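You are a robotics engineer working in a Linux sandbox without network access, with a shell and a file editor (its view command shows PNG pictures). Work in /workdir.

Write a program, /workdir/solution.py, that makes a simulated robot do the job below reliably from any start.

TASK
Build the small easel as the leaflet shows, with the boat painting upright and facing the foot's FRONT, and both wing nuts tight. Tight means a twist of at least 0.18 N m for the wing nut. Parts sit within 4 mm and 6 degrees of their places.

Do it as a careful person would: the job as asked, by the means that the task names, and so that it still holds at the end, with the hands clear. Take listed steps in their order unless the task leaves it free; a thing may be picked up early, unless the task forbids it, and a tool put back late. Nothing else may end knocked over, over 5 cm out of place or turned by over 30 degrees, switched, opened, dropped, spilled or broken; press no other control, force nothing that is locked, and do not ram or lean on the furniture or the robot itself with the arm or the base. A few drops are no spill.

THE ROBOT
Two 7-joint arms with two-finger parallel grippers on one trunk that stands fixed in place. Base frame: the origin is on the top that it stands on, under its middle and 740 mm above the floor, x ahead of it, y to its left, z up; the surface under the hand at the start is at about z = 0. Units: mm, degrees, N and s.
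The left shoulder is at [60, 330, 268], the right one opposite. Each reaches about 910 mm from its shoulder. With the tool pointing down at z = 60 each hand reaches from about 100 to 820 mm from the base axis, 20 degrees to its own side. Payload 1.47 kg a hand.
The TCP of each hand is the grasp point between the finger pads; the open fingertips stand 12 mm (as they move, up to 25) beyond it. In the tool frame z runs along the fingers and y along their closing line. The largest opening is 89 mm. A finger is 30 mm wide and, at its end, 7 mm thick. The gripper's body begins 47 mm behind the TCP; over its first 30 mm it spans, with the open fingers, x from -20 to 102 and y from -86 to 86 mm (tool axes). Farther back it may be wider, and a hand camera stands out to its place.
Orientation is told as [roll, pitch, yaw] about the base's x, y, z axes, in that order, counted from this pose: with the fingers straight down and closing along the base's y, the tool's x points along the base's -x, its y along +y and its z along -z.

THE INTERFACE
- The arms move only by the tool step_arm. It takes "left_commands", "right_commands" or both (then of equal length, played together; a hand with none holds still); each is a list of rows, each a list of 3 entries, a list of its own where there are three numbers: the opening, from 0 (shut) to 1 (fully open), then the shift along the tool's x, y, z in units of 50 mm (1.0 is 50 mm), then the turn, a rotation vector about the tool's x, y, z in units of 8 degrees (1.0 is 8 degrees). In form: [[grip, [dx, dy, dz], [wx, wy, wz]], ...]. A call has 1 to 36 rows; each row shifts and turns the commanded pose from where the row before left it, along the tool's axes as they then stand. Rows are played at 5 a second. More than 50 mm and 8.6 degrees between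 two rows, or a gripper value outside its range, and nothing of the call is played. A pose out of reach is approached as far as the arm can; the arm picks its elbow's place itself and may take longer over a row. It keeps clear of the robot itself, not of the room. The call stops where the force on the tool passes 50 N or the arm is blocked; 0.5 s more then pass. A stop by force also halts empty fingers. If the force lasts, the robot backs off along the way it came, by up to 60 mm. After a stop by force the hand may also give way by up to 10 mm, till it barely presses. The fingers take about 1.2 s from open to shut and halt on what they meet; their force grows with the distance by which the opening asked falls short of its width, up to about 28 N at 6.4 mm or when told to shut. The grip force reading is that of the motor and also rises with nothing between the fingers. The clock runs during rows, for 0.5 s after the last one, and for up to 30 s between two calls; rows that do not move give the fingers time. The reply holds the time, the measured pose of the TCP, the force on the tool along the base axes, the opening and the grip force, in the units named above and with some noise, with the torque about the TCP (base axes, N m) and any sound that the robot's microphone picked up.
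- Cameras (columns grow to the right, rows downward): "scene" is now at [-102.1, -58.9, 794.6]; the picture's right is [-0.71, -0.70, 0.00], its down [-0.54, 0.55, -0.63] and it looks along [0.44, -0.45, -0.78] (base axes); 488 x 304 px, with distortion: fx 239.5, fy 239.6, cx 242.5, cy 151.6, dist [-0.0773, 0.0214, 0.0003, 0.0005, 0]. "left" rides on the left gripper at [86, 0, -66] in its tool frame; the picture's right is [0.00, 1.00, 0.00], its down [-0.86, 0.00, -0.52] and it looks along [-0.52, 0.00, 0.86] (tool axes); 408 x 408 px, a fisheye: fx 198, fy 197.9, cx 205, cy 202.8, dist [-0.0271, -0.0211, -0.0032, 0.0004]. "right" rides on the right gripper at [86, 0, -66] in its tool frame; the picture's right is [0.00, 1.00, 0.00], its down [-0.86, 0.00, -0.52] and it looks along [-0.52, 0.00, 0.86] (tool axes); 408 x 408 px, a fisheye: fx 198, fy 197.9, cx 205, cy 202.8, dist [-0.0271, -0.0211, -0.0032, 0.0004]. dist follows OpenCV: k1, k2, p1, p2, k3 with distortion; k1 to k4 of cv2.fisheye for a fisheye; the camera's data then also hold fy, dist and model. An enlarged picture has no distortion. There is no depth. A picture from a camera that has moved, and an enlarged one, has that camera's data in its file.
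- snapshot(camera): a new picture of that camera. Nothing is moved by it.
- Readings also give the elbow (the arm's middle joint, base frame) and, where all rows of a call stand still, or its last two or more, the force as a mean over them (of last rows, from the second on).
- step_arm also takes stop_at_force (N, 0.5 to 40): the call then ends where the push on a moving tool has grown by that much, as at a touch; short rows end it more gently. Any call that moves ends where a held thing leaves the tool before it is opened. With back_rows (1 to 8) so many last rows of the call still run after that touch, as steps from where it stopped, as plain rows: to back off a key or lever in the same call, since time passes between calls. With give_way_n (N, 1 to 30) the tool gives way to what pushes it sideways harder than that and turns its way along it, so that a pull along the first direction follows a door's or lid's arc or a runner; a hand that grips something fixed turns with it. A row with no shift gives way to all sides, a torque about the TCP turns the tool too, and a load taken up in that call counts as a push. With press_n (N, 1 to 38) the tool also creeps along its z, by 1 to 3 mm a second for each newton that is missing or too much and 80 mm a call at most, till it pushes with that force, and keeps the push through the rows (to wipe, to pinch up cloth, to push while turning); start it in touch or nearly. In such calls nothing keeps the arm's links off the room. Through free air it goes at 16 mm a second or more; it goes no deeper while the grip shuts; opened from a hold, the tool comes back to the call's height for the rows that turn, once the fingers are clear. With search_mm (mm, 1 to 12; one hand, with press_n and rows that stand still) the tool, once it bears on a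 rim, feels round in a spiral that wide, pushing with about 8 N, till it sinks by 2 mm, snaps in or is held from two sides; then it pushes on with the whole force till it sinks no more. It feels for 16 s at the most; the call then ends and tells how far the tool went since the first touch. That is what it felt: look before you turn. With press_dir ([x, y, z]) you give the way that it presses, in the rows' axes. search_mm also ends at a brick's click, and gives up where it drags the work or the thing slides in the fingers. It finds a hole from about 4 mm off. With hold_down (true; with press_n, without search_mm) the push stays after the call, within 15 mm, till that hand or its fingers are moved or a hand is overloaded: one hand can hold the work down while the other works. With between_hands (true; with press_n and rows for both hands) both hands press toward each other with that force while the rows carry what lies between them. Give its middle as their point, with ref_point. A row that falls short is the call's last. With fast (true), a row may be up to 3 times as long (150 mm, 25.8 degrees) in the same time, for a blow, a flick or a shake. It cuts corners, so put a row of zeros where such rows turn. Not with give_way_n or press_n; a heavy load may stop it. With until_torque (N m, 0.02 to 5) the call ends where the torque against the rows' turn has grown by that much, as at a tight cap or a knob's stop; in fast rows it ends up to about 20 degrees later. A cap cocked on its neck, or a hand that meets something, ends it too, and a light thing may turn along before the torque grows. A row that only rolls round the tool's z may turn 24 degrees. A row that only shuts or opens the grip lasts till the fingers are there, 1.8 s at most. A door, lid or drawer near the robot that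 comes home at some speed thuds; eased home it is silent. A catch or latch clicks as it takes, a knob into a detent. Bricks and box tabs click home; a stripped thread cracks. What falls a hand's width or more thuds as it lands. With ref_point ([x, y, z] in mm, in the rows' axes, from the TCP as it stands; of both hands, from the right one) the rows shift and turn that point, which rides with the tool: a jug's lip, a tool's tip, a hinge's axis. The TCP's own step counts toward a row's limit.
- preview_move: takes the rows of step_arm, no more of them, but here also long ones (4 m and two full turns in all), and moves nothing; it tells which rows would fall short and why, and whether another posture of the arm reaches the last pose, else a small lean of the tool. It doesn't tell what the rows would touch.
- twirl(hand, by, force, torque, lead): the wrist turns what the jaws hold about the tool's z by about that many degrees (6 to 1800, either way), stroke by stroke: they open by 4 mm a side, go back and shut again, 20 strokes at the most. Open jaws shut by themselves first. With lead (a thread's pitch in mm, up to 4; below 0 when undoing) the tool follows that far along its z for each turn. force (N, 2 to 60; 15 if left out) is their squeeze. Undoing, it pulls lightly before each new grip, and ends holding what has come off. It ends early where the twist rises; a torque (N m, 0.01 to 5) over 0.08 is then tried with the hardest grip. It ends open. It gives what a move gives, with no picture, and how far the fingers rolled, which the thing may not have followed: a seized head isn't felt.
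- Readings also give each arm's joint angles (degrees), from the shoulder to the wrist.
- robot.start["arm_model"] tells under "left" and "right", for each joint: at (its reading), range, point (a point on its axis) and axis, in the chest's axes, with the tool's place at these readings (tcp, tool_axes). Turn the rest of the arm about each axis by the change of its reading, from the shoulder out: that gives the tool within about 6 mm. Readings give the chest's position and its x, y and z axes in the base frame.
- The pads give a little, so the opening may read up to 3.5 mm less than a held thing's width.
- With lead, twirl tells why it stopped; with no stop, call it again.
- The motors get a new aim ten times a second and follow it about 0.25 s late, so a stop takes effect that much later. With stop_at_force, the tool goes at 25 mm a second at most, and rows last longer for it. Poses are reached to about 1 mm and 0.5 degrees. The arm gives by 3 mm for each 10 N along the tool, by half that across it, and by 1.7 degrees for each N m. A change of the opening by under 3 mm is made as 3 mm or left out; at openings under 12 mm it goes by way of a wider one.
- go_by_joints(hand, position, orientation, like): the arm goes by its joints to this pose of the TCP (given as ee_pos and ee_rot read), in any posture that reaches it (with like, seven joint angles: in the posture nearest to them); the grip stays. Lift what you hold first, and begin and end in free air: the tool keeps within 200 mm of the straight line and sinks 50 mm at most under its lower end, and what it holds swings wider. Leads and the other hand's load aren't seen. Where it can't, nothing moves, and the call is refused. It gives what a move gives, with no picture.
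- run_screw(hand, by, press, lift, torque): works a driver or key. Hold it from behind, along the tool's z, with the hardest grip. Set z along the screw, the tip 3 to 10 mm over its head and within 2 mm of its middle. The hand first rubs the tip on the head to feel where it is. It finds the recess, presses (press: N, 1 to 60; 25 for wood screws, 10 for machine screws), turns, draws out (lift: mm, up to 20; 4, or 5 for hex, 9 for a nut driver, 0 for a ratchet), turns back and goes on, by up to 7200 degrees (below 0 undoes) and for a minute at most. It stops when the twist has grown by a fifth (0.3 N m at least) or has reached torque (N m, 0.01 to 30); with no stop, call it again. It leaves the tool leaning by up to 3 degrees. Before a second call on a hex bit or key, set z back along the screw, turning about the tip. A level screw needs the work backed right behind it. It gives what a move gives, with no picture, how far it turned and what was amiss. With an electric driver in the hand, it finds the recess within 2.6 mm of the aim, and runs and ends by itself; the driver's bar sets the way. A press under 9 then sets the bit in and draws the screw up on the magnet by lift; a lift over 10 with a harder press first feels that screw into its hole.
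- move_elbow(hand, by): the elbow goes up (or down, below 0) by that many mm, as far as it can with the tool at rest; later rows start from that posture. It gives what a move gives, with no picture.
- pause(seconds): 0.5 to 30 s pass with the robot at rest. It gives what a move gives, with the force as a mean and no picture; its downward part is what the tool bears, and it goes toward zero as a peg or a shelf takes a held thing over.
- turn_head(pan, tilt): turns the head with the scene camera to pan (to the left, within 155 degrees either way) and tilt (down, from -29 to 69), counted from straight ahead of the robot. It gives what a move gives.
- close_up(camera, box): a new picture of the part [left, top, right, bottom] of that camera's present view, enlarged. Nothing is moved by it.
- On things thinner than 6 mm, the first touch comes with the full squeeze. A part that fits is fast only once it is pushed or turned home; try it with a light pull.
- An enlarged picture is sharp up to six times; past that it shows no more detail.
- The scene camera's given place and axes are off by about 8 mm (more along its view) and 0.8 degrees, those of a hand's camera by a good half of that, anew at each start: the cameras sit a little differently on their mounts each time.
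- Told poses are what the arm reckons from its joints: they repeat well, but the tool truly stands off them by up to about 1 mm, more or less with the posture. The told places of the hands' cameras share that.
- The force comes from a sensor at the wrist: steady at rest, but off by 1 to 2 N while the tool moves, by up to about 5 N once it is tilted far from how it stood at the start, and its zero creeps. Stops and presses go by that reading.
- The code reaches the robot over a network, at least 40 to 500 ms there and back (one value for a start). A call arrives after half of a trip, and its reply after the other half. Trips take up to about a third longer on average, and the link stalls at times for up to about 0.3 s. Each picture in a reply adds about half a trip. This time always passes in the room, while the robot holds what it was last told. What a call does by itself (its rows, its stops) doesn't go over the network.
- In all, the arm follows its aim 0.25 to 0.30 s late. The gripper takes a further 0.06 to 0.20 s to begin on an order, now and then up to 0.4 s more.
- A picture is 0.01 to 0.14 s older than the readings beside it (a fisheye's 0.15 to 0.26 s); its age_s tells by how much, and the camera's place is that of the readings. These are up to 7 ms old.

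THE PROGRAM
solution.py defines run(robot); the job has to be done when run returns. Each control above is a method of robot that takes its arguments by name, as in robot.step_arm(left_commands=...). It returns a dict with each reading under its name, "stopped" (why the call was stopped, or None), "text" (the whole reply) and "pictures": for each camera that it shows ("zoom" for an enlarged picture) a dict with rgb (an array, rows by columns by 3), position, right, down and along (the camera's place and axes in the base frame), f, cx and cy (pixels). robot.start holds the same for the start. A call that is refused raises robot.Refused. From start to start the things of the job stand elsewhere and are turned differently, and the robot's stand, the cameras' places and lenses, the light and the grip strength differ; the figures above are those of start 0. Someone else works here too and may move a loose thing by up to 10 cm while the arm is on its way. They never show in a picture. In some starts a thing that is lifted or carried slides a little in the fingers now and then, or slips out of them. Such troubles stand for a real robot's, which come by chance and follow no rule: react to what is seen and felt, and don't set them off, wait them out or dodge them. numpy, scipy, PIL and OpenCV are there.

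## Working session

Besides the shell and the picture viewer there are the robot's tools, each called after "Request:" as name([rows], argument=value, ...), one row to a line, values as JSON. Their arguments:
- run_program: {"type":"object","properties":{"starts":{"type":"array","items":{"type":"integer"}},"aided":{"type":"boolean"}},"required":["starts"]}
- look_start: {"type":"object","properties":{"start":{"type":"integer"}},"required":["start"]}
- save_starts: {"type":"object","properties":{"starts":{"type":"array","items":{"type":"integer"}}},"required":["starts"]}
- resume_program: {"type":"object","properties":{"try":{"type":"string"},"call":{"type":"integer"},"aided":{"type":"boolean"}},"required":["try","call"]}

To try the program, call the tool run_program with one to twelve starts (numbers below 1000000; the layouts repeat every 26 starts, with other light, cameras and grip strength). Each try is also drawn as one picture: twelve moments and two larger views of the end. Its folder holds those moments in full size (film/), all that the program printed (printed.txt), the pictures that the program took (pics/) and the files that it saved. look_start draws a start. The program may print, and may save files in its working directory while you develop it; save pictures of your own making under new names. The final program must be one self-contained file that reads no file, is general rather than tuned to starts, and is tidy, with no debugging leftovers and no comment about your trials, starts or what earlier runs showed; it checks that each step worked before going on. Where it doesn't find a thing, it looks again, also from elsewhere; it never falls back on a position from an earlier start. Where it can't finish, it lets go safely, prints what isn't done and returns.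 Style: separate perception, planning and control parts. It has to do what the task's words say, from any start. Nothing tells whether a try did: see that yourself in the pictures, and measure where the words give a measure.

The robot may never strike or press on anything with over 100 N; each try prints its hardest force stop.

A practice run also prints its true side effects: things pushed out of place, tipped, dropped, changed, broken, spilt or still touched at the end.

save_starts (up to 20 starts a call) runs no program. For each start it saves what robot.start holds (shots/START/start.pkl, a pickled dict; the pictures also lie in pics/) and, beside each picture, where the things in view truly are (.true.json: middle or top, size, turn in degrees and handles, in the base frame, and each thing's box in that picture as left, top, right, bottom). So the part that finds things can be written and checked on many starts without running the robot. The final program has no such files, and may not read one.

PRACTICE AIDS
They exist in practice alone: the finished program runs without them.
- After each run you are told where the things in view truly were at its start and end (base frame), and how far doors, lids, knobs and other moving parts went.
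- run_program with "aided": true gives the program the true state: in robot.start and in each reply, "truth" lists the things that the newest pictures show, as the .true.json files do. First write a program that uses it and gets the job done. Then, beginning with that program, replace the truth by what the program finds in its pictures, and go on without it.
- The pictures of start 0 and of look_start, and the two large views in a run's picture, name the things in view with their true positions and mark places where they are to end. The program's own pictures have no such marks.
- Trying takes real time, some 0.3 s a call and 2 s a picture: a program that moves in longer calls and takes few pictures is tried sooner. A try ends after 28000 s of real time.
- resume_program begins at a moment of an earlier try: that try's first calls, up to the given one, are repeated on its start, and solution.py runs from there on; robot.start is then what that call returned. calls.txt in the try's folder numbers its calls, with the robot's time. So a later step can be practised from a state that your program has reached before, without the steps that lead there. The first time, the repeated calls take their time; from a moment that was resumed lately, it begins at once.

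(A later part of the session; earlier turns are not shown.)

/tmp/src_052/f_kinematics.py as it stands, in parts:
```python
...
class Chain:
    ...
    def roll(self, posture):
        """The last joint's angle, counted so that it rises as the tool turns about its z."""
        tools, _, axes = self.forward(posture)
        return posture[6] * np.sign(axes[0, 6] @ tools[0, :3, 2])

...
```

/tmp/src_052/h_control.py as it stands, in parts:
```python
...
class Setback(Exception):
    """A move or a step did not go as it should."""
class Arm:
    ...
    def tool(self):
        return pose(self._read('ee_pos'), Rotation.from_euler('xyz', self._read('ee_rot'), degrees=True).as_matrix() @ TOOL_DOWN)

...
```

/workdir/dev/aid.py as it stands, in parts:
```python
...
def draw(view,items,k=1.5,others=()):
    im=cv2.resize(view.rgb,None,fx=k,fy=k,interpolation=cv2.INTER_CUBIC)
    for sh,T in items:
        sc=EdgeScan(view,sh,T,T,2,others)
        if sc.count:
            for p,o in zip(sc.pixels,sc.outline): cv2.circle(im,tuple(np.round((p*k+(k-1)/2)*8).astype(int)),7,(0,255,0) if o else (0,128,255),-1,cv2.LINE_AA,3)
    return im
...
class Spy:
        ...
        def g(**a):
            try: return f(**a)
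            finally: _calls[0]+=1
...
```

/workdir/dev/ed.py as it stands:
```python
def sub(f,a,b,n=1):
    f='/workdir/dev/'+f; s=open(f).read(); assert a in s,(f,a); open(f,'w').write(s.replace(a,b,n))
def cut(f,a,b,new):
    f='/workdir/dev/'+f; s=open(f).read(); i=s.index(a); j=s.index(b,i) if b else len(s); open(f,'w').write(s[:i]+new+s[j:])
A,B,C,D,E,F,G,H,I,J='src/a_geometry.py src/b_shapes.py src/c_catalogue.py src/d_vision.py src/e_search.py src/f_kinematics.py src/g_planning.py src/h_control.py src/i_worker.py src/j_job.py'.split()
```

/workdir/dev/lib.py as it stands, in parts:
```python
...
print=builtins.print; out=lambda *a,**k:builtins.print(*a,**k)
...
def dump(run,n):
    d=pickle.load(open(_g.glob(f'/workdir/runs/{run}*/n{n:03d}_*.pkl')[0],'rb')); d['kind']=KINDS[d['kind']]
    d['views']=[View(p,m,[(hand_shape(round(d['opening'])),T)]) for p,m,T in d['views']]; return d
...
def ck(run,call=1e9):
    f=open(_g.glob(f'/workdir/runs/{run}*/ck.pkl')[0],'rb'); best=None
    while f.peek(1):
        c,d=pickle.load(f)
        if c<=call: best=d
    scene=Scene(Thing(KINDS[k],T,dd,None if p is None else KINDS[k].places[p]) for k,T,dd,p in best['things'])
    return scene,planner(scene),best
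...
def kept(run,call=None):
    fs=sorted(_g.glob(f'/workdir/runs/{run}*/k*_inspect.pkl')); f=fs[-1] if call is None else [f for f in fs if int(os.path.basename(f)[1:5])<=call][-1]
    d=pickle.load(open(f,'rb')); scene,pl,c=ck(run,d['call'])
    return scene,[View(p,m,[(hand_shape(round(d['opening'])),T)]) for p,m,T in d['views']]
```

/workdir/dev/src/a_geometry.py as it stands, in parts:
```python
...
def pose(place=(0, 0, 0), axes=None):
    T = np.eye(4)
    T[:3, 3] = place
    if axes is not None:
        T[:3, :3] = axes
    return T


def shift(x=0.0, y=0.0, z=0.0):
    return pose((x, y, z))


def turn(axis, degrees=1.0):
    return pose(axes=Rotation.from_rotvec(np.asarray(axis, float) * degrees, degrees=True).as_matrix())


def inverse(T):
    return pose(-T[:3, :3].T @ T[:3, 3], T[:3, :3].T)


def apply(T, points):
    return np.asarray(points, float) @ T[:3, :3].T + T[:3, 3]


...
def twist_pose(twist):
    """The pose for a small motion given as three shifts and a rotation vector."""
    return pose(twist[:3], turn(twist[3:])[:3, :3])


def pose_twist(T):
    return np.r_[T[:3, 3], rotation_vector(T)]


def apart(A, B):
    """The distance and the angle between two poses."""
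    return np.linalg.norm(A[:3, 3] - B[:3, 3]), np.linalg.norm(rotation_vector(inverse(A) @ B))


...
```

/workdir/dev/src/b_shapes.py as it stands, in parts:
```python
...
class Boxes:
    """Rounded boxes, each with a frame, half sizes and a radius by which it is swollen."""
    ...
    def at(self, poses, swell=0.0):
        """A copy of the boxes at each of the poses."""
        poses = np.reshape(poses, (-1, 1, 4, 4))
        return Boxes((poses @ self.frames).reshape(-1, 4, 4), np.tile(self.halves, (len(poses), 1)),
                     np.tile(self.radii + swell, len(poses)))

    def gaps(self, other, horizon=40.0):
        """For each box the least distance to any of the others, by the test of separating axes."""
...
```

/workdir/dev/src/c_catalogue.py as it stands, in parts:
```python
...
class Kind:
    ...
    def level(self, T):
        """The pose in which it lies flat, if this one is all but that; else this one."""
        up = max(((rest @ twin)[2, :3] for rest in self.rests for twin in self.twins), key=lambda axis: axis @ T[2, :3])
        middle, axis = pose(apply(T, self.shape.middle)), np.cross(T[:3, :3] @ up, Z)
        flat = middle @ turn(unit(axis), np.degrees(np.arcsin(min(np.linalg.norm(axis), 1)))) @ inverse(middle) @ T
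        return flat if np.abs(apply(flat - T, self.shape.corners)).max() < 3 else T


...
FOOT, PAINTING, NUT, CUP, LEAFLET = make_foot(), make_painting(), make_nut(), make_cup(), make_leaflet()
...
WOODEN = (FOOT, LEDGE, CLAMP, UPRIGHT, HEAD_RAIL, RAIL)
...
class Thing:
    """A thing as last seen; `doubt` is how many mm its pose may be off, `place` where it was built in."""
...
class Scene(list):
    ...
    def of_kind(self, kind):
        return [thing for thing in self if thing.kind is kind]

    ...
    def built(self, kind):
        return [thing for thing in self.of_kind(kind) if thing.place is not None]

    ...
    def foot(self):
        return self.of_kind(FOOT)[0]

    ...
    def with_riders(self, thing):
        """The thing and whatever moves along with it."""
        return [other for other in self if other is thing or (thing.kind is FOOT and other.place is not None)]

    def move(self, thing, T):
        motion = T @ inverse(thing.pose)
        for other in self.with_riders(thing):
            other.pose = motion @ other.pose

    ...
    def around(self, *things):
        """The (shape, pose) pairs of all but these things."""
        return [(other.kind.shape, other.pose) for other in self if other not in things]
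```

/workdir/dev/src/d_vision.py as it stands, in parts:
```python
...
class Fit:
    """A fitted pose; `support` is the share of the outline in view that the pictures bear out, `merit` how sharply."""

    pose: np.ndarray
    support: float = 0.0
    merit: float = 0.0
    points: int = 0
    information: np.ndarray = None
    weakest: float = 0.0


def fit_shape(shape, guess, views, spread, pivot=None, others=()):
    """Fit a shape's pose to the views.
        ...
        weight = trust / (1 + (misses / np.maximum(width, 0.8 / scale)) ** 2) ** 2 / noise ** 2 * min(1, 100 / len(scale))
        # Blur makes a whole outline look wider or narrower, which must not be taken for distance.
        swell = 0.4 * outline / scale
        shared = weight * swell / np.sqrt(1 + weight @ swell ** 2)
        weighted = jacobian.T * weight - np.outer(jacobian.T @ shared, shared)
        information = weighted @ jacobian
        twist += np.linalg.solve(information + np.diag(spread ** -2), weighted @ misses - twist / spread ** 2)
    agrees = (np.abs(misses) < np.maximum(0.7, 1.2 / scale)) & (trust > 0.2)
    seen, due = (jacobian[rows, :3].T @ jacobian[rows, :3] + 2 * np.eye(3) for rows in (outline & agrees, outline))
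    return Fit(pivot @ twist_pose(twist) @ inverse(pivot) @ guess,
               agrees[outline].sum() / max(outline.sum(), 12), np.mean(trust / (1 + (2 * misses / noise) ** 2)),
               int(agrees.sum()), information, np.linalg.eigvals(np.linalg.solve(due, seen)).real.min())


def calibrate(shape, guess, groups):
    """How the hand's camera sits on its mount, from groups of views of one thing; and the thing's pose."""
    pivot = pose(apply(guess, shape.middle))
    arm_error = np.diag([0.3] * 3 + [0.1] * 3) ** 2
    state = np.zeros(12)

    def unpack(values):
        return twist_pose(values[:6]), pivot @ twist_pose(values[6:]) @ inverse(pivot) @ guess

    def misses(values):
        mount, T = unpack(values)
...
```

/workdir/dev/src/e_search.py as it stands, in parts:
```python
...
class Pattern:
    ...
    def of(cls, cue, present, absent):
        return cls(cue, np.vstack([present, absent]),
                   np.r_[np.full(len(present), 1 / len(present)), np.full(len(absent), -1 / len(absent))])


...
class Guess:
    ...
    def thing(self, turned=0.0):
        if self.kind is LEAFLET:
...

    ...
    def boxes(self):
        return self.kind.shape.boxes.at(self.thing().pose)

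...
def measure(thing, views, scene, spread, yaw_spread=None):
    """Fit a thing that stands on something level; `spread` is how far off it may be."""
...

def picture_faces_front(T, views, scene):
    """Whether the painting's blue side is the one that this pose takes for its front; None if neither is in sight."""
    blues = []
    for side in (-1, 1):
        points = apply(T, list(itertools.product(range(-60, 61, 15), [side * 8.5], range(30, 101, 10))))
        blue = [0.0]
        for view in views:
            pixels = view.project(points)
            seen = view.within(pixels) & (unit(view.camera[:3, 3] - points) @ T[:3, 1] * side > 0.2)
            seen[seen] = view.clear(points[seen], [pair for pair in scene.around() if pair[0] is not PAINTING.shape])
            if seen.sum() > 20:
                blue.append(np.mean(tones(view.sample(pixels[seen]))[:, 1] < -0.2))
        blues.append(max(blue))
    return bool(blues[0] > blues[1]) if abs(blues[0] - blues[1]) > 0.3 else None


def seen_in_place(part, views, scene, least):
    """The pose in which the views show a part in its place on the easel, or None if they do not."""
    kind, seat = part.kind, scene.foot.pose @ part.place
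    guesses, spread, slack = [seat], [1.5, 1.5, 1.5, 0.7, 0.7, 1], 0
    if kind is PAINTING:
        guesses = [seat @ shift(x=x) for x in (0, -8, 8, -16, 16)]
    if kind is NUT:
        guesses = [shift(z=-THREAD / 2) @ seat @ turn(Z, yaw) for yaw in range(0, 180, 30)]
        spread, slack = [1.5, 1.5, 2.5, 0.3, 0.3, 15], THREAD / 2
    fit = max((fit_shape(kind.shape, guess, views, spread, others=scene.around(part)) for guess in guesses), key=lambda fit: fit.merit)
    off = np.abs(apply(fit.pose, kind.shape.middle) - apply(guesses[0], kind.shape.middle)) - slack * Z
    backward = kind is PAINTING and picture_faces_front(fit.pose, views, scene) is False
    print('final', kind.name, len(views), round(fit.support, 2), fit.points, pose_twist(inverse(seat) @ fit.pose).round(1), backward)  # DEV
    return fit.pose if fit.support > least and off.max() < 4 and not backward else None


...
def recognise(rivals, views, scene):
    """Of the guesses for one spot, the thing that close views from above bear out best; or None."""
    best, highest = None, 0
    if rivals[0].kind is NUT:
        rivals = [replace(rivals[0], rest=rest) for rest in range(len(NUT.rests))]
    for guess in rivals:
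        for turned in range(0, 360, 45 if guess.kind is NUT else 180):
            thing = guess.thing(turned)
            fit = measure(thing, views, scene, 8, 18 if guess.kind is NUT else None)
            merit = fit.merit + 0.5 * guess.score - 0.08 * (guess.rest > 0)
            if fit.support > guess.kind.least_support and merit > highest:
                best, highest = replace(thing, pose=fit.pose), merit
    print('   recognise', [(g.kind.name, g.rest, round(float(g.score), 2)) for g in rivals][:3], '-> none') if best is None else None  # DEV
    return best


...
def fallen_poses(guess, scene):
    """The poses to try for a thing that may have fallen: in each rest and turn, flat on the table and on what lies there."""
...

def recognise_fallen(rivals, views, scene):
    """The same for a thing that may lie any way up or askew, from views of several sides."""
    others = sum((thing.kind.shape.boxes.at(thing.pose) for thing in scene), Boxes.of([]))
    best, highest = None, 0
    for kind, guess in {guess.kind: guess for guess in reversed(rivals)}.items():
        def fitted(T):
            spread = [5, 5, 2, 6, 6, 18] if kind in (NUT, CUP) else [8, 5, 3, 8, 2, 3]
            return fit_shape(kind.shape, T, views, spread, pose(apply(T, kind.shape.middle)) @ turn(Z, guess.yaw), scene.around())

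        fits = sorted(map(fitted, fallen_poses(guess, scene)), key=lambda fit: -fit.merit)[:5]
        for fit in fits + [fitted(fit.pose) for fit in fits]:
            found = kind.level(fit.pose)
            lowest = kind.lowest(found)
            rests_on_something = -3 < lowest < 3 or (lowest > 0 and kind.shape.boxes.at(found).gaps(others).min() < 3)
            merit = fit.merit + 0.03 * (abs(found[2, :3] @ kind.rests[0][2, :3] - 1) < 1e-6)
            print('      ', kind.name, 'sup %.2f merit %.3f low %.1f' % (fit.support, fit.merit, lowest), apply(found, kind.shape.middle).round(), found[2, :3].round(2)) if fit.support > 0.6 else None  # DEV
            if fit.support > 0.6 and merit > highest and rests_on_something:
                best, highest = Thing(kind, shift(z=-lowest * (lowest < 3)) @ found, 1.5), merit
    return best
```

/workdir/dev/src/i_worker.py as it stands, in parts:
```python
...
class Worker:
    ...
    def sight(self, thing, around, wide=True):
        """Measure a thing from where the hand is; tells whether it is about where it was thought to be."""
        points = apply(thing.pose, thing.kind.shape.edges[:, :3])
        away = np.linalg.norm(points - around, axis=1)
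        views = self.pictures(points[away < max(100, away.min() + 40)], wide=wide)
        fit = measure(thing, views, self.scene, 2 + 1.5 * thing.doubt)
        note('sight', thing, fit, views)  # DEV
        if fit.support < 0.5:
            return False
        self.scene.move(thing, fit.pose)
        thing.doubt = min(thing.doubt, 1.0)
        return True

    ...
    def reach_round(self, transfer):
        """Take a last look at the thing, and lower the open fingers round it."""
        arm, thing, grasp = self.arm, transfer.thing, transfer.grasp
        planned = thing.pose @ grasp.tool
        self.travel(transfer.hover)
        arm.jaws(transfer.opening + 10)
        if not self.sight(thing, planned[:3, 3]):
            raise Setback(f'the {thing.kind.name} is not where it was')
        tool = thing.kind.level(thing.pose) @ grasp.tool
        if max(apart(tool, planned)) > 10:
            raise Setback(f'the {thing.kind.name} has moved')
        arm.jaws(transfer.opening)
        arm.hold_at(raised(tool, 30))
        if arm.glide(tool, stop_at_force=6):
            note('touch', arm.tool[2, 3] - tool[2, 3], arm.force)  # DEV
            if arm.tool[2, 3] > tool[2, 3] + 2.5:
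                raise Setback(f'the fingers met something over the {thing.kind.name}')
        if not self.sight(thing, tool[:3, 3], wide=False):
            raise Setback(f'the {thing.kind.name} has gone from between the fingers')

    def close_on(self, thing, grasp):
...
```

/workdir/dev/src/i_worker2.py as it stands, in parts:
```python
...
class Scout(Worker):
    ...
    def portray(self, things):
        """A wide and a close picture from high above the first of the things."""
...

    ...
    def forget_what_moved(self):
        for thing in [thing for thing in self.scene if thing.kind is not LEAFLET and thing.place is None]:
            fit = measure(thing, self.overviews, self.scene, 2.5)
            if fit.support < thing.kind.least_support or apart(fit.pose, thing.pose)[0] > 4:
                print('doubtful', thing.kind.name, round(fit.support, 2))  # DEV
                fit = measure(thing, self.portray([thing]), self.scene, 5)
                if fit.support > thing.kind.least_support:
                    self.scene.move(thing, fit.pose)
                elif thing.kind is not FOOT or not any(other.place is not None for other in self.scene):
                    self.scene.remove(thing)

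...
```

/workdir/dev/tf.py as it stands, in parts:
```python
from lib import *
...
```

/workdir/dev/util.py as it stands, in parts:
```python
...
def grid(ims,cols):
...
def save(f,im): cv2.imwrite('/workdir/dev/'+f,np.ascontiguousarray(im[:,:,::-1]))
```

```bash
cd /workdir/dev; python - <<'E'
from ed import *
sub(D,"    weakest: float = 0.0\n","")
cut(D,"    seen, due = (jacobian","\n\ndef calibrate","""    return Fit(pivot @ twist_pose(twist) @ inverse(pivot) @ guess,
               agrees[outline].sum() / max(outline.sum(), 12), np.mean(trust / (1 + (2 * misses / noise) ** 2)),
               int(agrees.sum()), information)
""")
sub(E,'''def picture_faces_front(''','''def locate(thing, views, scene, spread):
    """Measure a thing. The sides of a long loose part would also fit if it had been pushed along, so that is tried too."""
    fit = measure(thing, views, scene, spread)
    if not thing.kind.ends or thing.place is not None or fit.support > 0.96:
        return fit
    axes = np.roll(fit.pose[:3, :3], -np.ptp(thing.kind.shape.corners, axis=0).argmax(), 1)
    pivot, others = pose(apply(fit.pose, thing.kind.shape.middle), axes), scene.around(thing)
    pushed = [fit_shape(thing.kind.shape, pose(axes[:, 0] * way) @ fit.pose, views, [14, 1.5, 1.5, 0.5, 1, 1], pivot, others)
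              for way in (0, -30, 30, -60, 60)]
    best = max(pushed, key=lambda fit: fit.support)
    return best if best.support > fit.support + 0.04 and best.points > 0.7 * fit.points and apart(best.pose, fit.pose)[0] > 3 else fit


def picture_faces_front(''')
E
cat > tw.py <<'E'
from lib import *
import re,collections,glob as _g
from multiprocessing import Pool
def job(run):
    out=[]; n=0; after=False
    for l in open(f'/workdir/runs/{run}/log.txt'):
        if re.match(r'\[\d+\] (plan|move)',l): n=0; after=False
        if re.match(r'\[\d+\] down',l): after=True
        m=re.match(r'\[(\d+)\] sight#(\d+) ([a-z ]+) sup ([\d.]+)',l)
        if not m: continue
        tag='conf' if after else 's%d'%min(n,2); n+=1
        d=dump(run,int(m.group(2))); k=d['kind']
        if not k.ends or after: continue
        scene,_,_=ck(run,int(m.group(1)))
        th=min(scene.of_kind(k),key=lambda t:apart(t.pose,d['guess'])[0]); th.pose=d['guess']
        f=measure(th,d['views'],scene,2+1.5*th.doubt); t0=time.time(); g=locate(th,d['views'],scene,2+1.5*th.doubt); dt=time.time()-t0
        if apart(f.pose,g.pose)[0]>.1: print('moved',run,m.group(2),k.name,tag,round(f.support,2),round(g.support,2),f.points,g.points,apart(f.pose,g.pose)[0].round(1),flush=True)
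        ax=np.eye(3)[np.ptp(k.shape.corners,axis=0).argmax()]; w=[]
        for s in(-80,-45,-12,12,22,45):
            th.pose=d['guess']@pose(ax*s); h=locate(th,d['views'],scene,3.5); w.append((apart(h.pose,g.pose)[0],h.support))
        out.append([k.name,tag,dt,w])
    return out
cv2.setNumThreads(1)
runs=[os.path.basename(d) for a in sys.argv[1:] for d in sorted(_g.glob(f'/workdir/runs/{a}*'))]
with Pool(2) as p: rows=sum(p.map(job,runs),[])
S=collections.defaultdict(list)
for r in rows: S[r[0],r[1]].append(r)
for k in sorted(S):
    v=S[k]; W=np.array([r[3] for r in v])
    print(k,len(v),'dt %.1f'%max(r[2] for r in v),'found',(W[...,0]<3).mean(0),'missed but accepted',((W[...,0]>=3)&(W[...,1]>.5)).mean(0))
E
time timeout 570 python tw.py 058_start15[0-4]
```

```text
moved 058_start150 25 ledge s1 0.77 0.91 232 253 3.9
moved 058_start154 6 canvas clamp s1 0.59 1.0 91 150 35.7
moved 058_start154 8 canvas clamp s2 0.56 1.0 174 324 35.8
moved 058_start154 45 canvas clamp s0 0.55 1.0 170 330 35.8
moved 058_start154 46 canvas clamp s1 0.56 1.0 87 144 35.7
('back rail', 's0') 5 dt 0.4 found [1. 1. 1. 1. 1. 1.] missed but accepted [0. 0. 0. 0. 0. 0.]
('back rail', 's1') 5 dt 0.3 found [1. 1. 1. 1. 1. 1.] missed but accepted [0. 0. 0. 0. 0. 0.]
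('canvas clamp', 's0') 7 dt 0.6 found [0.86 1.   1.   1.   1.   1.  ] missed but accepted [0.14 0.   0.   0.   0.   0.  ]
('canvas clamp', 's1') 7 dt 0.3 found [0.71 1.   1.   1.   1.   1.  ] missed but accepted [0.29 0.   0.   0.   0.   0.  ]
('canvas clamp', 's2') 2 dt 0.6 found [0.5 1.  1.  1.  1.  1. ] missed but accepted [0.5 0.  0.  0.  0.  0. ]
('head rail', 's0') 4 dt 0.2 found [1. 1. 1. 1. 1. 1.] missed but accepted [0. 0. 0. 0. 0. 0.]
('head rail', 's1') 4 dt 0.1 found [1. 1. 1. 1. 1. 1.] missed but accepted [0. 0. 0. 0. 0. 0.]
('ledge', 's0') 10 dt 2.2 found [1. 1. 1. 1. 1. 1.] missed but accepted [0. 0. 0. 0. 0. 0.]
('ledge', 's1') 10 dt 1.1 found [1.  1.  0.9 1.  1.  1. ] missed but accepted [0.  0.  0.1 0.  0.  0. ]
('ledge', 's2') 5 dt 2.1 found [1. 1. 1. 1. 1. 1.] missed but accepted [0. 0. 0. 0. 0. 0.]
('upright', 's0') 11 dt 1.2 found [1. 1. 1. 1. 1. 1.] missed but accepted [0. 0. 0. 0. 0. 0.]
('upright', 's1') 11 dt 0.6 found [1. 1. 1. 1. 1. 1.] missed but accepted [0. 0. 0. 0. 0. 0.]
real	4m24.707s
user	8m37.978s
sys	0m3.170s
```

```bash
cd /workdir/dev; python - <<'E'
from ed import *
S='src/i_worker2.py'
sub(I,"fit = measure(thing, views, self.scene, 2 + 1.5 * thing.doubt)","fit = locate(thing, views, self.scene, 2 + 1.5 * thing.doubt)")
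sub(S,"fit = measure(thing, self.overviews, self.scene, 2.5)","fit = locate(thing, self.overviews, self.scene, 2.5)")
sub(S,"fit = measure(thing, self.portray([thing]), self.scene, 5)","fit = locate(thing, self.portray([thing]), self.scene, 5)")
sub(I,"""        if not self.sight(thing, tool[:3, 3], wide=False):
            raise Setback(f'the {thing.kind.name} has gone from between the fingers')
""","""        if not self.sight(thing, tool[:3, 3], wide=False) or apart(thing.pose @ grasp.tool, tool)[0] > 12:
            raise Setback(f'the {thing.kind.name} has moved between the fingers')
""")
sub(E,"merit = fit.merit + 0.5 * guess.score - 0.08 * (guess.rest > 0)","merit = fit.merit + 0.5 * guess.score - 0.08 * (guess.rest > 0) + 0.25 * np.log1p(fit.points) * (guess.kind in WOODEN)")
cut(E,"def recognise_fallen(",None,'''def recognise_fallen(rivals, views, scene):
    """The same for a thing that may lie any way up or askew, from views of several sides."""
    others = sum((thing.kind.shape.boxes.at(thing.pose) for thing in scene), Boxes.of([]))
    best, highest = None, 0
    for kind, guess in {guess.kind: guess for guess in reversed(rivals)}.items():
        def fitted(T):
            spread = [5, 5, 2, 6, 6, 18] if kind in (NUT, CUP) else [8, 5, 3, 8, 2, 3]
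            return fit_shape(kind.shape, T, views, spread, pose(apply(T, kind.shape.middle)) @ turn(Z, guess.yaw), scene.around())

        def rests_on_something(fit):
            lowest = kind.lowest(kind.level(fit.pose))
            return -3 < lowest < 3 or (lowest > 0 and kind.shape.boxes.at(fit.pose).gaps(others).min() < 3)

        fits = sorted(map(fitted, fallen_poses(guess, scene)), key=lambda fit: -fit.merit)
        fits = fits[:3] + list(filter(rests_on_something, fits[3:]))[:4]
        for fit in filter(rests_on_something, fits + [fitted(fit.pose) for fit in fits]):
            found = kind.level(fit.pose)
            lowest = kind.lowest(found)
            merit = fit.merit + 0.03 * (abs(found[2, :3] @ kind.rests[0][2, :3] - 1) < 1e-6)
            print('      ', kind.name, 'sup %.2f merit %.3f low %.1f' % (fit.support, fit.merit, lowest), apply(found, kind.shape.middle).round(), found[2, :3].round(2)) if fit.support > 0.6 else None  # DEV
            if fit.support > 0.6 and merit > highest:
                best, highest = Thing(kind, shift(z=-lowest * (lowest < 3)) @ found, 1.5), merit
    return best
''')
sub(E,"""    fit = max((fit_shape(kind.shape, guess, views, spread, others=scene.around(part)) for guess in guesses), key=lambda fit: fit.merit)
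""","""    fits = [fit_shape(kind.shape, guess, views, spread, others=scene.around(part)) for guess in guesses]
    fit = max(fits, key=lambda fit: fit.merit * fit.points)
""")
E
ls ../runs/058_start151/k*; python tf.py 058_start151:358 2>&1 | tail -30 | cut -c1-200
```

```text
../runs/058_start151/k0358_fallen.pkl
../runs/058_start151/k0382_fallen.pkl
../runs/058_start151/k0413_fallen.pkl
../runs/058_start151/k0428_inspect.pkl
../runs/058_start151/k0455_fallen.pkl
../runs/058_start151/k0470_fallen.pkl
../runs/058_start151/k0501_fallen.pkl
../runs/058_start151/k0538_fallen.pkl
../runs/058_start151/k0553_inspect.pkl
../runs/058_start151/k0577_fallen.pkl
../runs/058_start151/k0605_fallen.pkl
../runs/058_start151/k0638_fallen.pkl
../runs/058_start151/k0653_inspect.pkl
../runs/058_start151/k0677_fallen.pkl
../runs/058_start151/k0700_fallen.pkl
../runs/058_start151/k0732_fallen.pkl
../runs/058_start151/k0752_fallen.pkl
../runs/058_start151/k0769_inspect.pkl
../runs/058_start151/k0794_fallen.pkl
../runs/058_start151/k0822_fallen.pkl
../runs/058_start151/k0858_fallen.pkl
../runs/058_start151/k0873_inspect.pkl
../runs/058_start151/k0897_fallen.pkl
../runs/058_start151/k0925_fallen.pkl
../runs/058_start151/k0959_fallen.pkl
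../runs/058_start151/k0974_inspect.pkl
../runs/058_start151/k0998_fallen.pkl
../runs/058_start151/k1021_fallen.pkl
../runs/058_start151/k1055_fallen.pkl
../runs/058_start151/k1070_inspect.pkl
058_start151:358 [('ledge', np.float64(747.0), np.float64(-424.0), 52, 0.84)] []
       ledge sup 0.84 merit 0.665 low 0.3 [ 747. -432.   11.] [-0.  0.  1.]
       ledge sup 0.84 merit 0.662 low 0.3 [ 747. -432.   11.] [-0.  0.  1.]
       ledge sup 0.84 merit 0.660 low 0.3 [ 747. -432.   11.] [-0.  0.  1.]
       ledge sup 0.84 merit 0.660 low 0.3 [ 747. -432.   11.] [-0.  0.  1.]
       ledge sup 0.84 merit 0.661 low 0.3 [ 747. -432.   11.] [-0.  0.  1.]
       ledge sup 0.84 merit 0.664 low 0.3 [ 747. -432.   11.] [-0.  0.  1.]
-> [ 746.55 -431.85   10.5 ] 9.6
```

```bash
cd /workdir/dev; cat > tq.py <<'E'
# seen_in_place on all kept inspections
from lib import *
import glob as _g,io,contextlib
from multiprocessing import Pool
def job(f):
    run=f.split('/')[-2]; call=int(os.path.basename(f)[1:5]); scene,views=kept(run,call); foot=scene.foot
    fit=measure(foot,views,scene,4); scene.move(foot,FOOT.level(fit.pose)); out=[]
    for p in scene.with_riders(foot):
        if p is foot: continue
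        o=io.StringIO()
        with contextlib.redirect_stdout(o): s=seen_in_place(p,views,scene,.35)
        if s is None or p.kind is PAINTING: out.append(('' if s is not None else 'LOST ')+o.getvalue().strip())
        if s is not None: p.pose=s
    return f'{run} {call} '+' | '.join(out)
cv2.setNumThreads(1)
fs=[f for a in sys.argv[1:] for f in sorted(_g.glob(f'/workdir/runs/{a}*/k*_inspect.pkl'))]
with Pool(2) as p:
    for o in p.imap(job,fs): print(o[:250],flush=True)
E
time python tq.py 058 056 052
```

```text
058_start149 739 final painting 6 0.97 621 [-0.5 -0.   0.6 -0.2  0.  -0.1] False
058_start149 824 
058_start149 901 
058_start149 913 
058_start149 981 
058_start149 993 
058_start149 1066 
058_start149 1078 
058_start149 1156 
058_start149 1168 
058_start149 1235 
058_start149 1247 
058_start149 1319 
058_start149 1331 
058_start150 769 final painting 6 0.96 603 [-0.2  0.1  0.5 -0.  -0.  -0.6] False
058_start151 428 
058_start151 553 
058_start151 653 
058_start151 769 
058_start151 873 
058_start151 974 
058_start151 1070 
058_start152 245 
058_start152 621 final painting 4 0.94 424 [-0.6 -0.2 -0.7 -0.2 -0.1  0.1] False
058_start152 821 final painting 4 0.81 382 [-3.1 -0.4 -0.7 -0.1 -0.1 -1.5] False
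058_start153 155 
058_start153 870 final painting 6 0.93 576 [ 0.4 -0.2  0.1 -0.1 -0.   0.5] False
058_start153 926 final painting 6 0.94 594 [ 0.8  0.1  0.7 -0.  -0.   0.6] False
058_start154 498 final painting 6 0.81 984 [-1.   0.5 -0.  -0.2 -0.  -0.1] False
058_start154 716 final painting 6 0.97 657 [-1.  -0.1  0.9 -0.3 -0.  -0.2] False
058_start154 925 final painting 6 0.97 661 [-0.9  0.5  0.9 -0.1  0.  -0.4] False
058_start155 364 final painting 8 0.82 1401 [ 0.8 -0.5  0.5 -0.3  0.   0.5] False
058_start155 778 final painting 6 0.88 467 [-0.2  0.7  0.  -0.1  0.1  0.2] False
058_start157 486 final painting 8 0.95 820 [ 1.   0.7 -0.1 -0.1  0.1  0.4] False
058_start157 709 final painting 8 0.97 687 [ 0.6  0.6 -0.   0.   0.1  0.5] False
058_start157 917 final painting 8 0.95 674 [ 0.9  0.6 -0.  -0.1  0.1  0.7] False
056_start0 581 
056_start0 677 
056_start0 931 final painting 8 0.8 1262 [0.5 0.  0.  0.  0.1 0.1] False
056_start0 1000 final painting 8 0.83 1207 [0.7 0.2 0.1 0.1 0.1 0. ] False
056_start0 1112 final painting 8 0.89 694 [ 0.7  0.   1.1 -0.1  0.1  0.2] False
056_start0 1292 final painting 8 0.87 677 [ 0.6 -0.4  1.1 -0.3  0.1 -0.1] False
056_start0 1488 final painting 8 0.88 557 [ 1.1 -0.3  0.  -0.  -0.   0. ] False
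056_start1 294 
056_start1 384 
056_start1 486 
056_start1 593 
056_start1 684 
056_start1 786 
056_start1 892 
052_start142 500 
052_start142 882 LOST final painting 4 0.81 382 [-18.3  -0.8   0.6  -0.4  -0.4   1. ] False
052_start142 970 LOST final painting 4 0.95 341 [-11.8   0.2   1.   -0.3  -0.2   1.6] False
052_start143 352 
052_start143 563 final painting 6 0.93 511 [-0.5  1.6  1.1 -0.2  0.   0.4] False
052_start143 889 final painting 6 0.9 553 [-0.8  1.1  1.5 -0.1  0.  -0.5] False
052_start145 720 final painting 6 0.69 467 [ 2.3  2.1  0.7 -0.   0.1  0.6] False
052_start145 815 final painting 6 0.73 404 [ 2.   1.3  0.  -0.1  0.1  0.3] False
052_start146 630 final painting 6 0.92 614 [-1.5 -0.4  0.4 -0.1  0.1  0. ] False
052_start146 841 final painting 6 0.96 511 [-1.3 -0.6 -0.  -0.1 -0.  -0.1] False
052_start147 764 final painting 8 0.91 783 [ 0.4  1.   0.6 -0.   0.   0.2] False
052_start148 607 final painting 6 0.85 525 [-0.2 -0.6  0.6 -0.2  0.  -0.1] False
052_start148 815 final painting 6 0.76 457 [-2.2  1.3  0.7 -0.2  0.1 -0. ] False
052_start156 467 final painting 8 0.84 653 [ 2.1  0.8  0.8 -0.  -0.1  0.4] False
052_start156 658 final painting 8 0.85 545 [ 1.1 -0.1  0.  -0.1 -0.  -0.4] False
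052_start156 879 final painting 8 0.74 528 [ 0.9 -0.2 -0.  -0.1  0.1  0. ] False
real	2m30.728s
user	4m56.688s
sys	0m1.185s
```

```bash
cd /workdir/dev; grep -E "SETBACK|final painting|painting" ../runs/052_start142/log.txt | cut -c1-150 | head -30; ls ../runs/052_start142 | grep -v '^n[0-9]'; python - <<'E'
from lib import *
ims=[]
for run,call in(('052_start142',882),('058_start152',821)):
    scene,views=kept(run,call); foot=scene.foot; fit=measure(foot,views,scene,4); scene.move(foot,FOOT.level(fit.pose))
    p=scene.built(PAINTING)[0]; seat=foot.pose@p.place
    for x in (0,-8,8,-16,16):
        f=fit_shape(PAINTING.shape,seat@shift(x=x),views,[1.5,1.5,1.5,.7,.7,1],others=scene.around(p)); print(run,x,round(f.support,2),round(f.merit,3),f.points,pose_twist(inverse(seat)@f.pose))
    ims+=[draw(v,[(PAINTING.shape,seat)],1.9,scene.around(p)) for v in views[1::2]]
save('m.png',grid(ims,2))
E
```

```text
[112] SETBACK the canvas clamp is not where it was None [494.  -90.7  83.6] 78.0
[446] plan painting 1.0 1.48 38 [ 24. -23.   0. 146.   9.  63.  49.] [ 7. 25.  0. 85.  9. 74. 58.]
[453] sight#47 painting sup 0.80 n 175 [-0.29  0.06 -0.14 -0.01 -0.02  0.29]
[459] sight#48 painting sup 0.99 n 131 [ 0.55  0.33 -0.13 -0.02 -0.01 -0.25]
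Setback: the painting is not between the fingers.
[462] SETBACK the painting is not between the fingers stopped in row 4 (right hand): the held thing left the tool; the commanded pose is now the measu
[500] plan painting 1.0 1.62 38 [  31.  -29.    0.  151.    0.   58. -119.] [  12.   20.    0.   94.    0.   66. -114.]
[507] sight#49 painting sup 0.91 n 198 [ 0.17 -0.5  -0.17  0.01  0.01 -0.11]
[513] sight#50 painting sup 0.94 n 120 [ 0.04  0.24 -0.19 -0.01 -0.02  0.11]
[531] SLID#52 painting sup 1.00 n 69 [-0.74 -0.6   1.16 -0.16  0.17 -0.12]
[539] SLID#53 painting sup 0.99 n 74 [-0.48  0.07  3.37  0.06  1.3  -0.01]
[546] hold#54 painting sup 1.00 n 74 [-0.17 -0.25 -0.02  0.07  0.17 -0.08]
[551] sight#55 painting sup 0.98 n 204 [ 0.    0.6  -0.07  0.    0.    0.61]
final painting 4 0.73 351 [-0.6 -0.3  1.2 -0.3  0.1  0.5] False
final painting 4 0.54 305 [ 0.8  1.5  0.9 -0.5 -0.1  0.2] False
calls.txt
ck.pkl
film
film.png
k0500_inspect.pkl
k0882_inspect.pkl
k0970_inspect.pkl
log.txt
pics
printed.txt
solution.py
052_start142 0 0.72 0.446 349 [-0.65 -0.25  1.13 -0.34  0.09  0.56]
052_start142 -8 0.57 0.394 230 [-5.73 -0.01  0.56 -0.44  0.04 -1.52]
052_start142 8 0.62 0.399 315 [ 4.16 -0.38  0.69 -0.27  0.02  2.77]
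052_start142 -16 0.81 0.51 382 [-18.28  -0.81   0.58  -0.4   -0.36   0.99]
052_start142 16 0.47 0.211 173 [17.93  0.37  0.72 -0.39 -0.44 -0.26]
058_start152 0 0.95 0.589 307 [-0.96  0.56  0.06 -0.18 -0.08  0.1 ]
058_start152 -8 0.77 0.548 366 [-3.1  -0.46 -0.41 -0.17 -0.08 -1.55]
058_start152 8 0.47 0.435 284 [ 6.59 -2.3   0.19 -0.14  0.11  1.61]
058_start152 -16 0.44 0.374 163 [-16.92  -1.08  -0.4    0.15   0.31   1.02]
058_start152 16 0.49 0.261 163 [16.59  1.74  0.52  0.04 -0.56 -1.08]
```

View /workdir/dev/m.png

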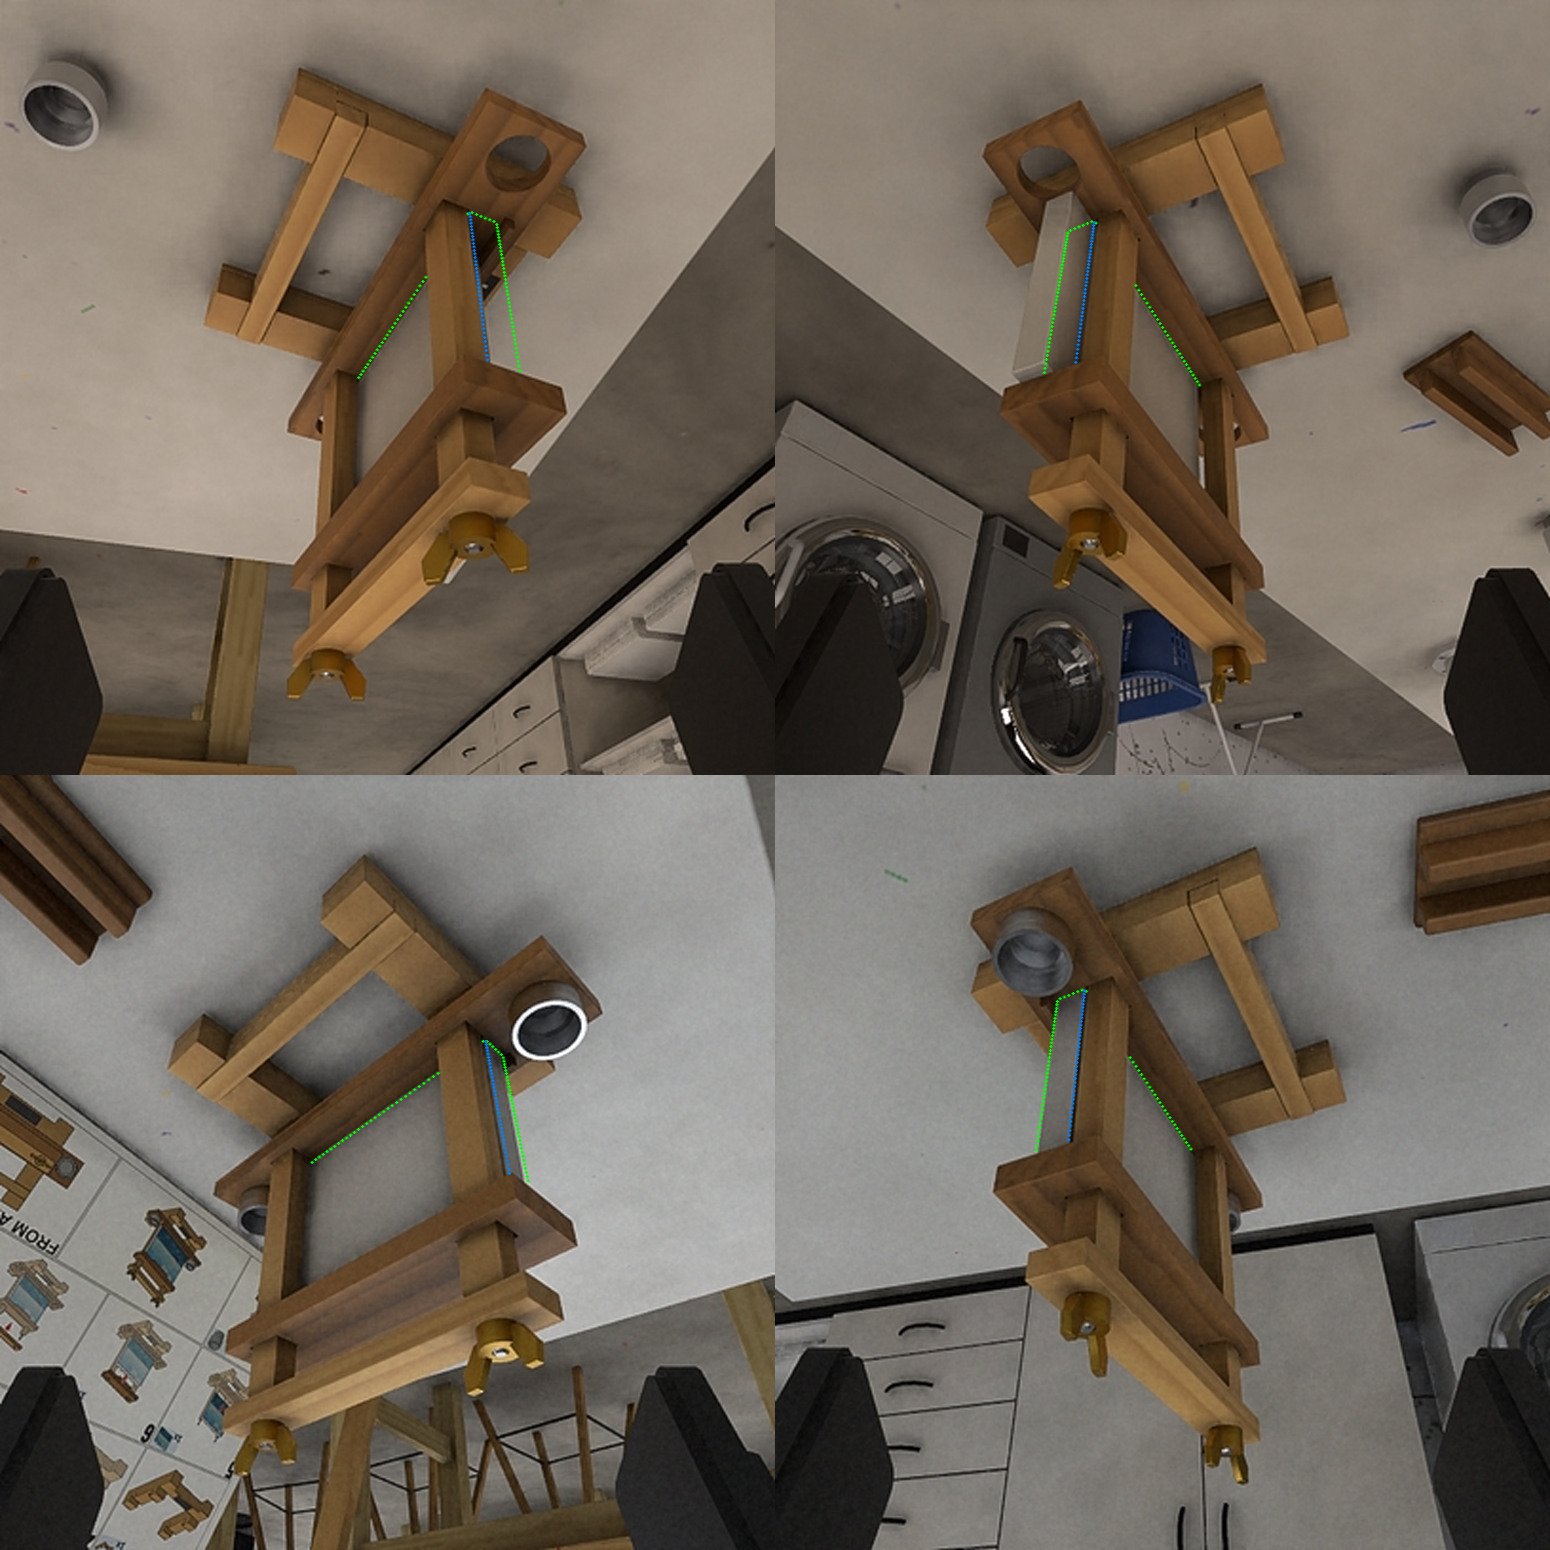

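```bash
cd /workdir/dev; python - <<'E'
from ed import *
S='src/i_worker2.py'
sub(E,"key=lambda fit: fit.merit * fit.points)","key=lambda fit: fit.support * fit.merit * fit.points)")
sub(E,"""    if not thing.kind.ends or thing.place is not None or fit.support > 0.96:
""","""    if not (thing.kind is PAINTING or thing.kind.ends and thing.place is None and fit.support < 0.96):
""")
E
cat > tp.py <<'E'
from lib import *
import re,glob as _g
from multiprocessing import Pool
def job(run):
    out=[]
    for l in open(f'/workdir/runs/{run}/log.txt'):
        m=re.match(r'\[(\d+)\] sight#(\d+) painting sup ([\d.]+)',l)
        if not m: continue
        d=dump(run,int(m.group(2))); k=d['kind']
        scene,_,_=ck(run,int(m.group(1))); th=scene.of_kind(k)[0]; th.pose=d['guess']
        f=measure(th,d['views'],scene,2+1.5*th.doubt); g=locate(th,d['views'],scene,2+1.5*th.doubt); w=[]
        for s in(-25,-10,10,25):
            th.pose=d['guess']@pose(X*s); h=locate(th,d['views'],scene,3.5); w.append(apart(h.pose,g.pose)[0])
        out.append('%s #%s built %d sup %.2f->%.2f moved %.1f'%(run,m.group(2),th.place is not None,f.support,g.support,apart(f.pose,g.pose)[0])+' '+str(np.round(w,1)))
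    return out
cv2.setNumThreads(1)
runs=[os.path.basename(d) for a in sys.argv[1:] for d in sorted(_g.glob(f'/workdir/runs/{a}*'))]
with Pool(2) as p:
    for o in p.imap(job,runs): print('\n'.join(o))
E
time python tp.py 058 052
```

```text
058_start149 #30 built 0 sup 0.95->0.95 moved 0.0 [0.5 0.5 0.5 0.4]
058_start149 #31 built 0 sup 0.87->0.87 moved 0.0 [ 1.6  0.1 12.7 67.8]
058_start149 #35 built 1 sup 0.95->0.95 moved 0.0 [0.2 0.5 0.5 0.3]
058_start150 #34 built 0 sup 0.87->0.87 moved 0.0 [1.7 1.6 1.6 1.6]
058_start150 #35 built 0 sup 0.94->0.94 moved 0.0 [0.9 0.1 0.8 0.9]
058_start150 #39 built 1 sup 0.95->0.95 moved 0.0 [0.7 0.6 0.3 0.1]

058_start152 #32 built 0 sup 0.91->0.91 moved 0.0 [1.1 0.1 0.1 0.9]
058_start152 #33 built 0 sup 0.94->0.94 moved 0.0 [0.4 0.1 0.1 0.5]
058_start152 #37 built 1 sup 0.91->0.91 moved 0.0 [0.6 0.1 1.7 0.5]
058_start153 #30 built 0 sup 0.82->0.82 moved 0.0 [0.4 0.4 0.4 0.5]
058_start153 #31 built 0 sup 0.96->0.96 moved 0.0 [0.3 0.1 0.3 0.3]
058_start153 #35 built 1 sup 0.99->0.99 moved 0.0 [0.2 0.8 0.8 0.1]
058_start154 #39 built 0 sup 0.86->0.86 moved 0.0 [0.4 0.4 0.4 0.4]
058_start154 #40 built 0 sup 0.97->0.97 moved 0.0 [0.2 0.2 0.1 0.3]
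058_start154 #44 built 1 sup 0.95->0.95 moved 0.0 [0.6 0.6 0.2 0.7]
058_start155 #30 built 0 sup 0.85->0.85 moved 0.0 [0.6 0.2 0.5 0.2]
058_start155 #31 built 0 sup 0.98->0.98 moved 0.0 [0.5 0.1 0.5 0.5]
058_start155 #35 built 1 sup 0.89->0.89 moved 0.0 [0.9 1.2 1.  1.1]
058_start157 #31 built 0 sup 0.91->0.91 moved 0.0 [0.2 0.1 0.2 0.3]
058_start157 #32 built 0 sup 0.94->0.94 moved 0.0 [0.1 0.7 1.9 0.1]
058_start157 #36 built 1 sup 0.96->0.96 moved 0.0 [0.7 2.5 0.5 0.4]
052_start142 #47 built 0 sup 0.79->0.79 moved 0.0 [0.2 0.2 0.3 0.3]
052_start142 #48 built 0 sup 0.99->0.99 moved 0.0 [0.2 0.2 0.1 0.4]
052_start142 #49 built 0 sup 0.91->0.91 moved 0.0 [0.3 0.4 0.2 0.3]
052_start142 #50 built 0 sup 0.94->0.94 moved 0.0 [0.3 0.1 0.1 0.3]
052_start142 #55 built 1 sup 0.98->0.98 moved 0.0 [0.8 1.4 0.1 0.9]
052_start143 #33 built 0 sup 0.95->0.95 moved 0.0 [0.1 0.1 0.1 0.1]
052_start143 #34 built 0 sup 0.91->0.91 moved 0.0 [0.5 0.4 0.1 0.4]
052_start143 #38 built 1 sup 0.94->0.94 moved 0.0 [0.1 0.1 0.2 0.1]

052_start145 #37 built 0 sup 0.94->0.94 moved 0.0 [0.4 0.2 0.5 2.2]
052_start145 #38 built 0 sup 0.96->0.96 moved 0.0 [0.5 0.5 0.1 0.6]
052_start145 #42 built 1 sup 0.95->0.95 moved 0.0 [2.6 0.3 0.3 0.4]
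052_start146 #39 built 0 sup 0.86->0.86 moved 0.0 [0.2 0.2 0.2 0.2]
052_start146 #40 built 0 sup 0.98->0.98 moved 0.0 [0.2 2.4 0.1 0.3]
052_start146 #44 built 1 sup 0.94->0.94 moved 0.0 [0.4 0.5 0.6 0.9]
052_start147 #34 built 0 sup 0.78->0.78 moved 0.0 [0.4 0.1 0.3 0.3]
052_start147 #35 built 0 sup 0.97->0.97 moved 0.0 [0.4 0.1 0.1 0.4]
052_start147 #39 built 1 sup 0.96->0.96 moved 0.0 [0.1 6.7 0.5 2.3]
052_start148 #38 built 0 sup 0.63->0.63 moved 0.0 [25.5 12.2  4.1  0. ]
052_start148 #39 built 0 sup 0.96->0.96 moved 0.0 [0.7 0.6 0.1 0.6]
052_start148 #43 built 1 sup 0.88->0.88 moved 0.0 [0.6 0.5 0.2 0.5]
052_start156 #30 built 0 sup 0.87->0.87 moved 0.0 [0.4 0.1 0.2 0.3]
052_start156 #31 built 0 sup 0.96->0.96 moved 0.0 [0.4 0.1 0.1 0.4]
052_start156 #35 built 1 sup 0.87->0.87 moved 0.0 [ 0.2  3.7 12.   0.4]
real	1m3.772s
user	2m5.365s
sys	0m0.163s
```

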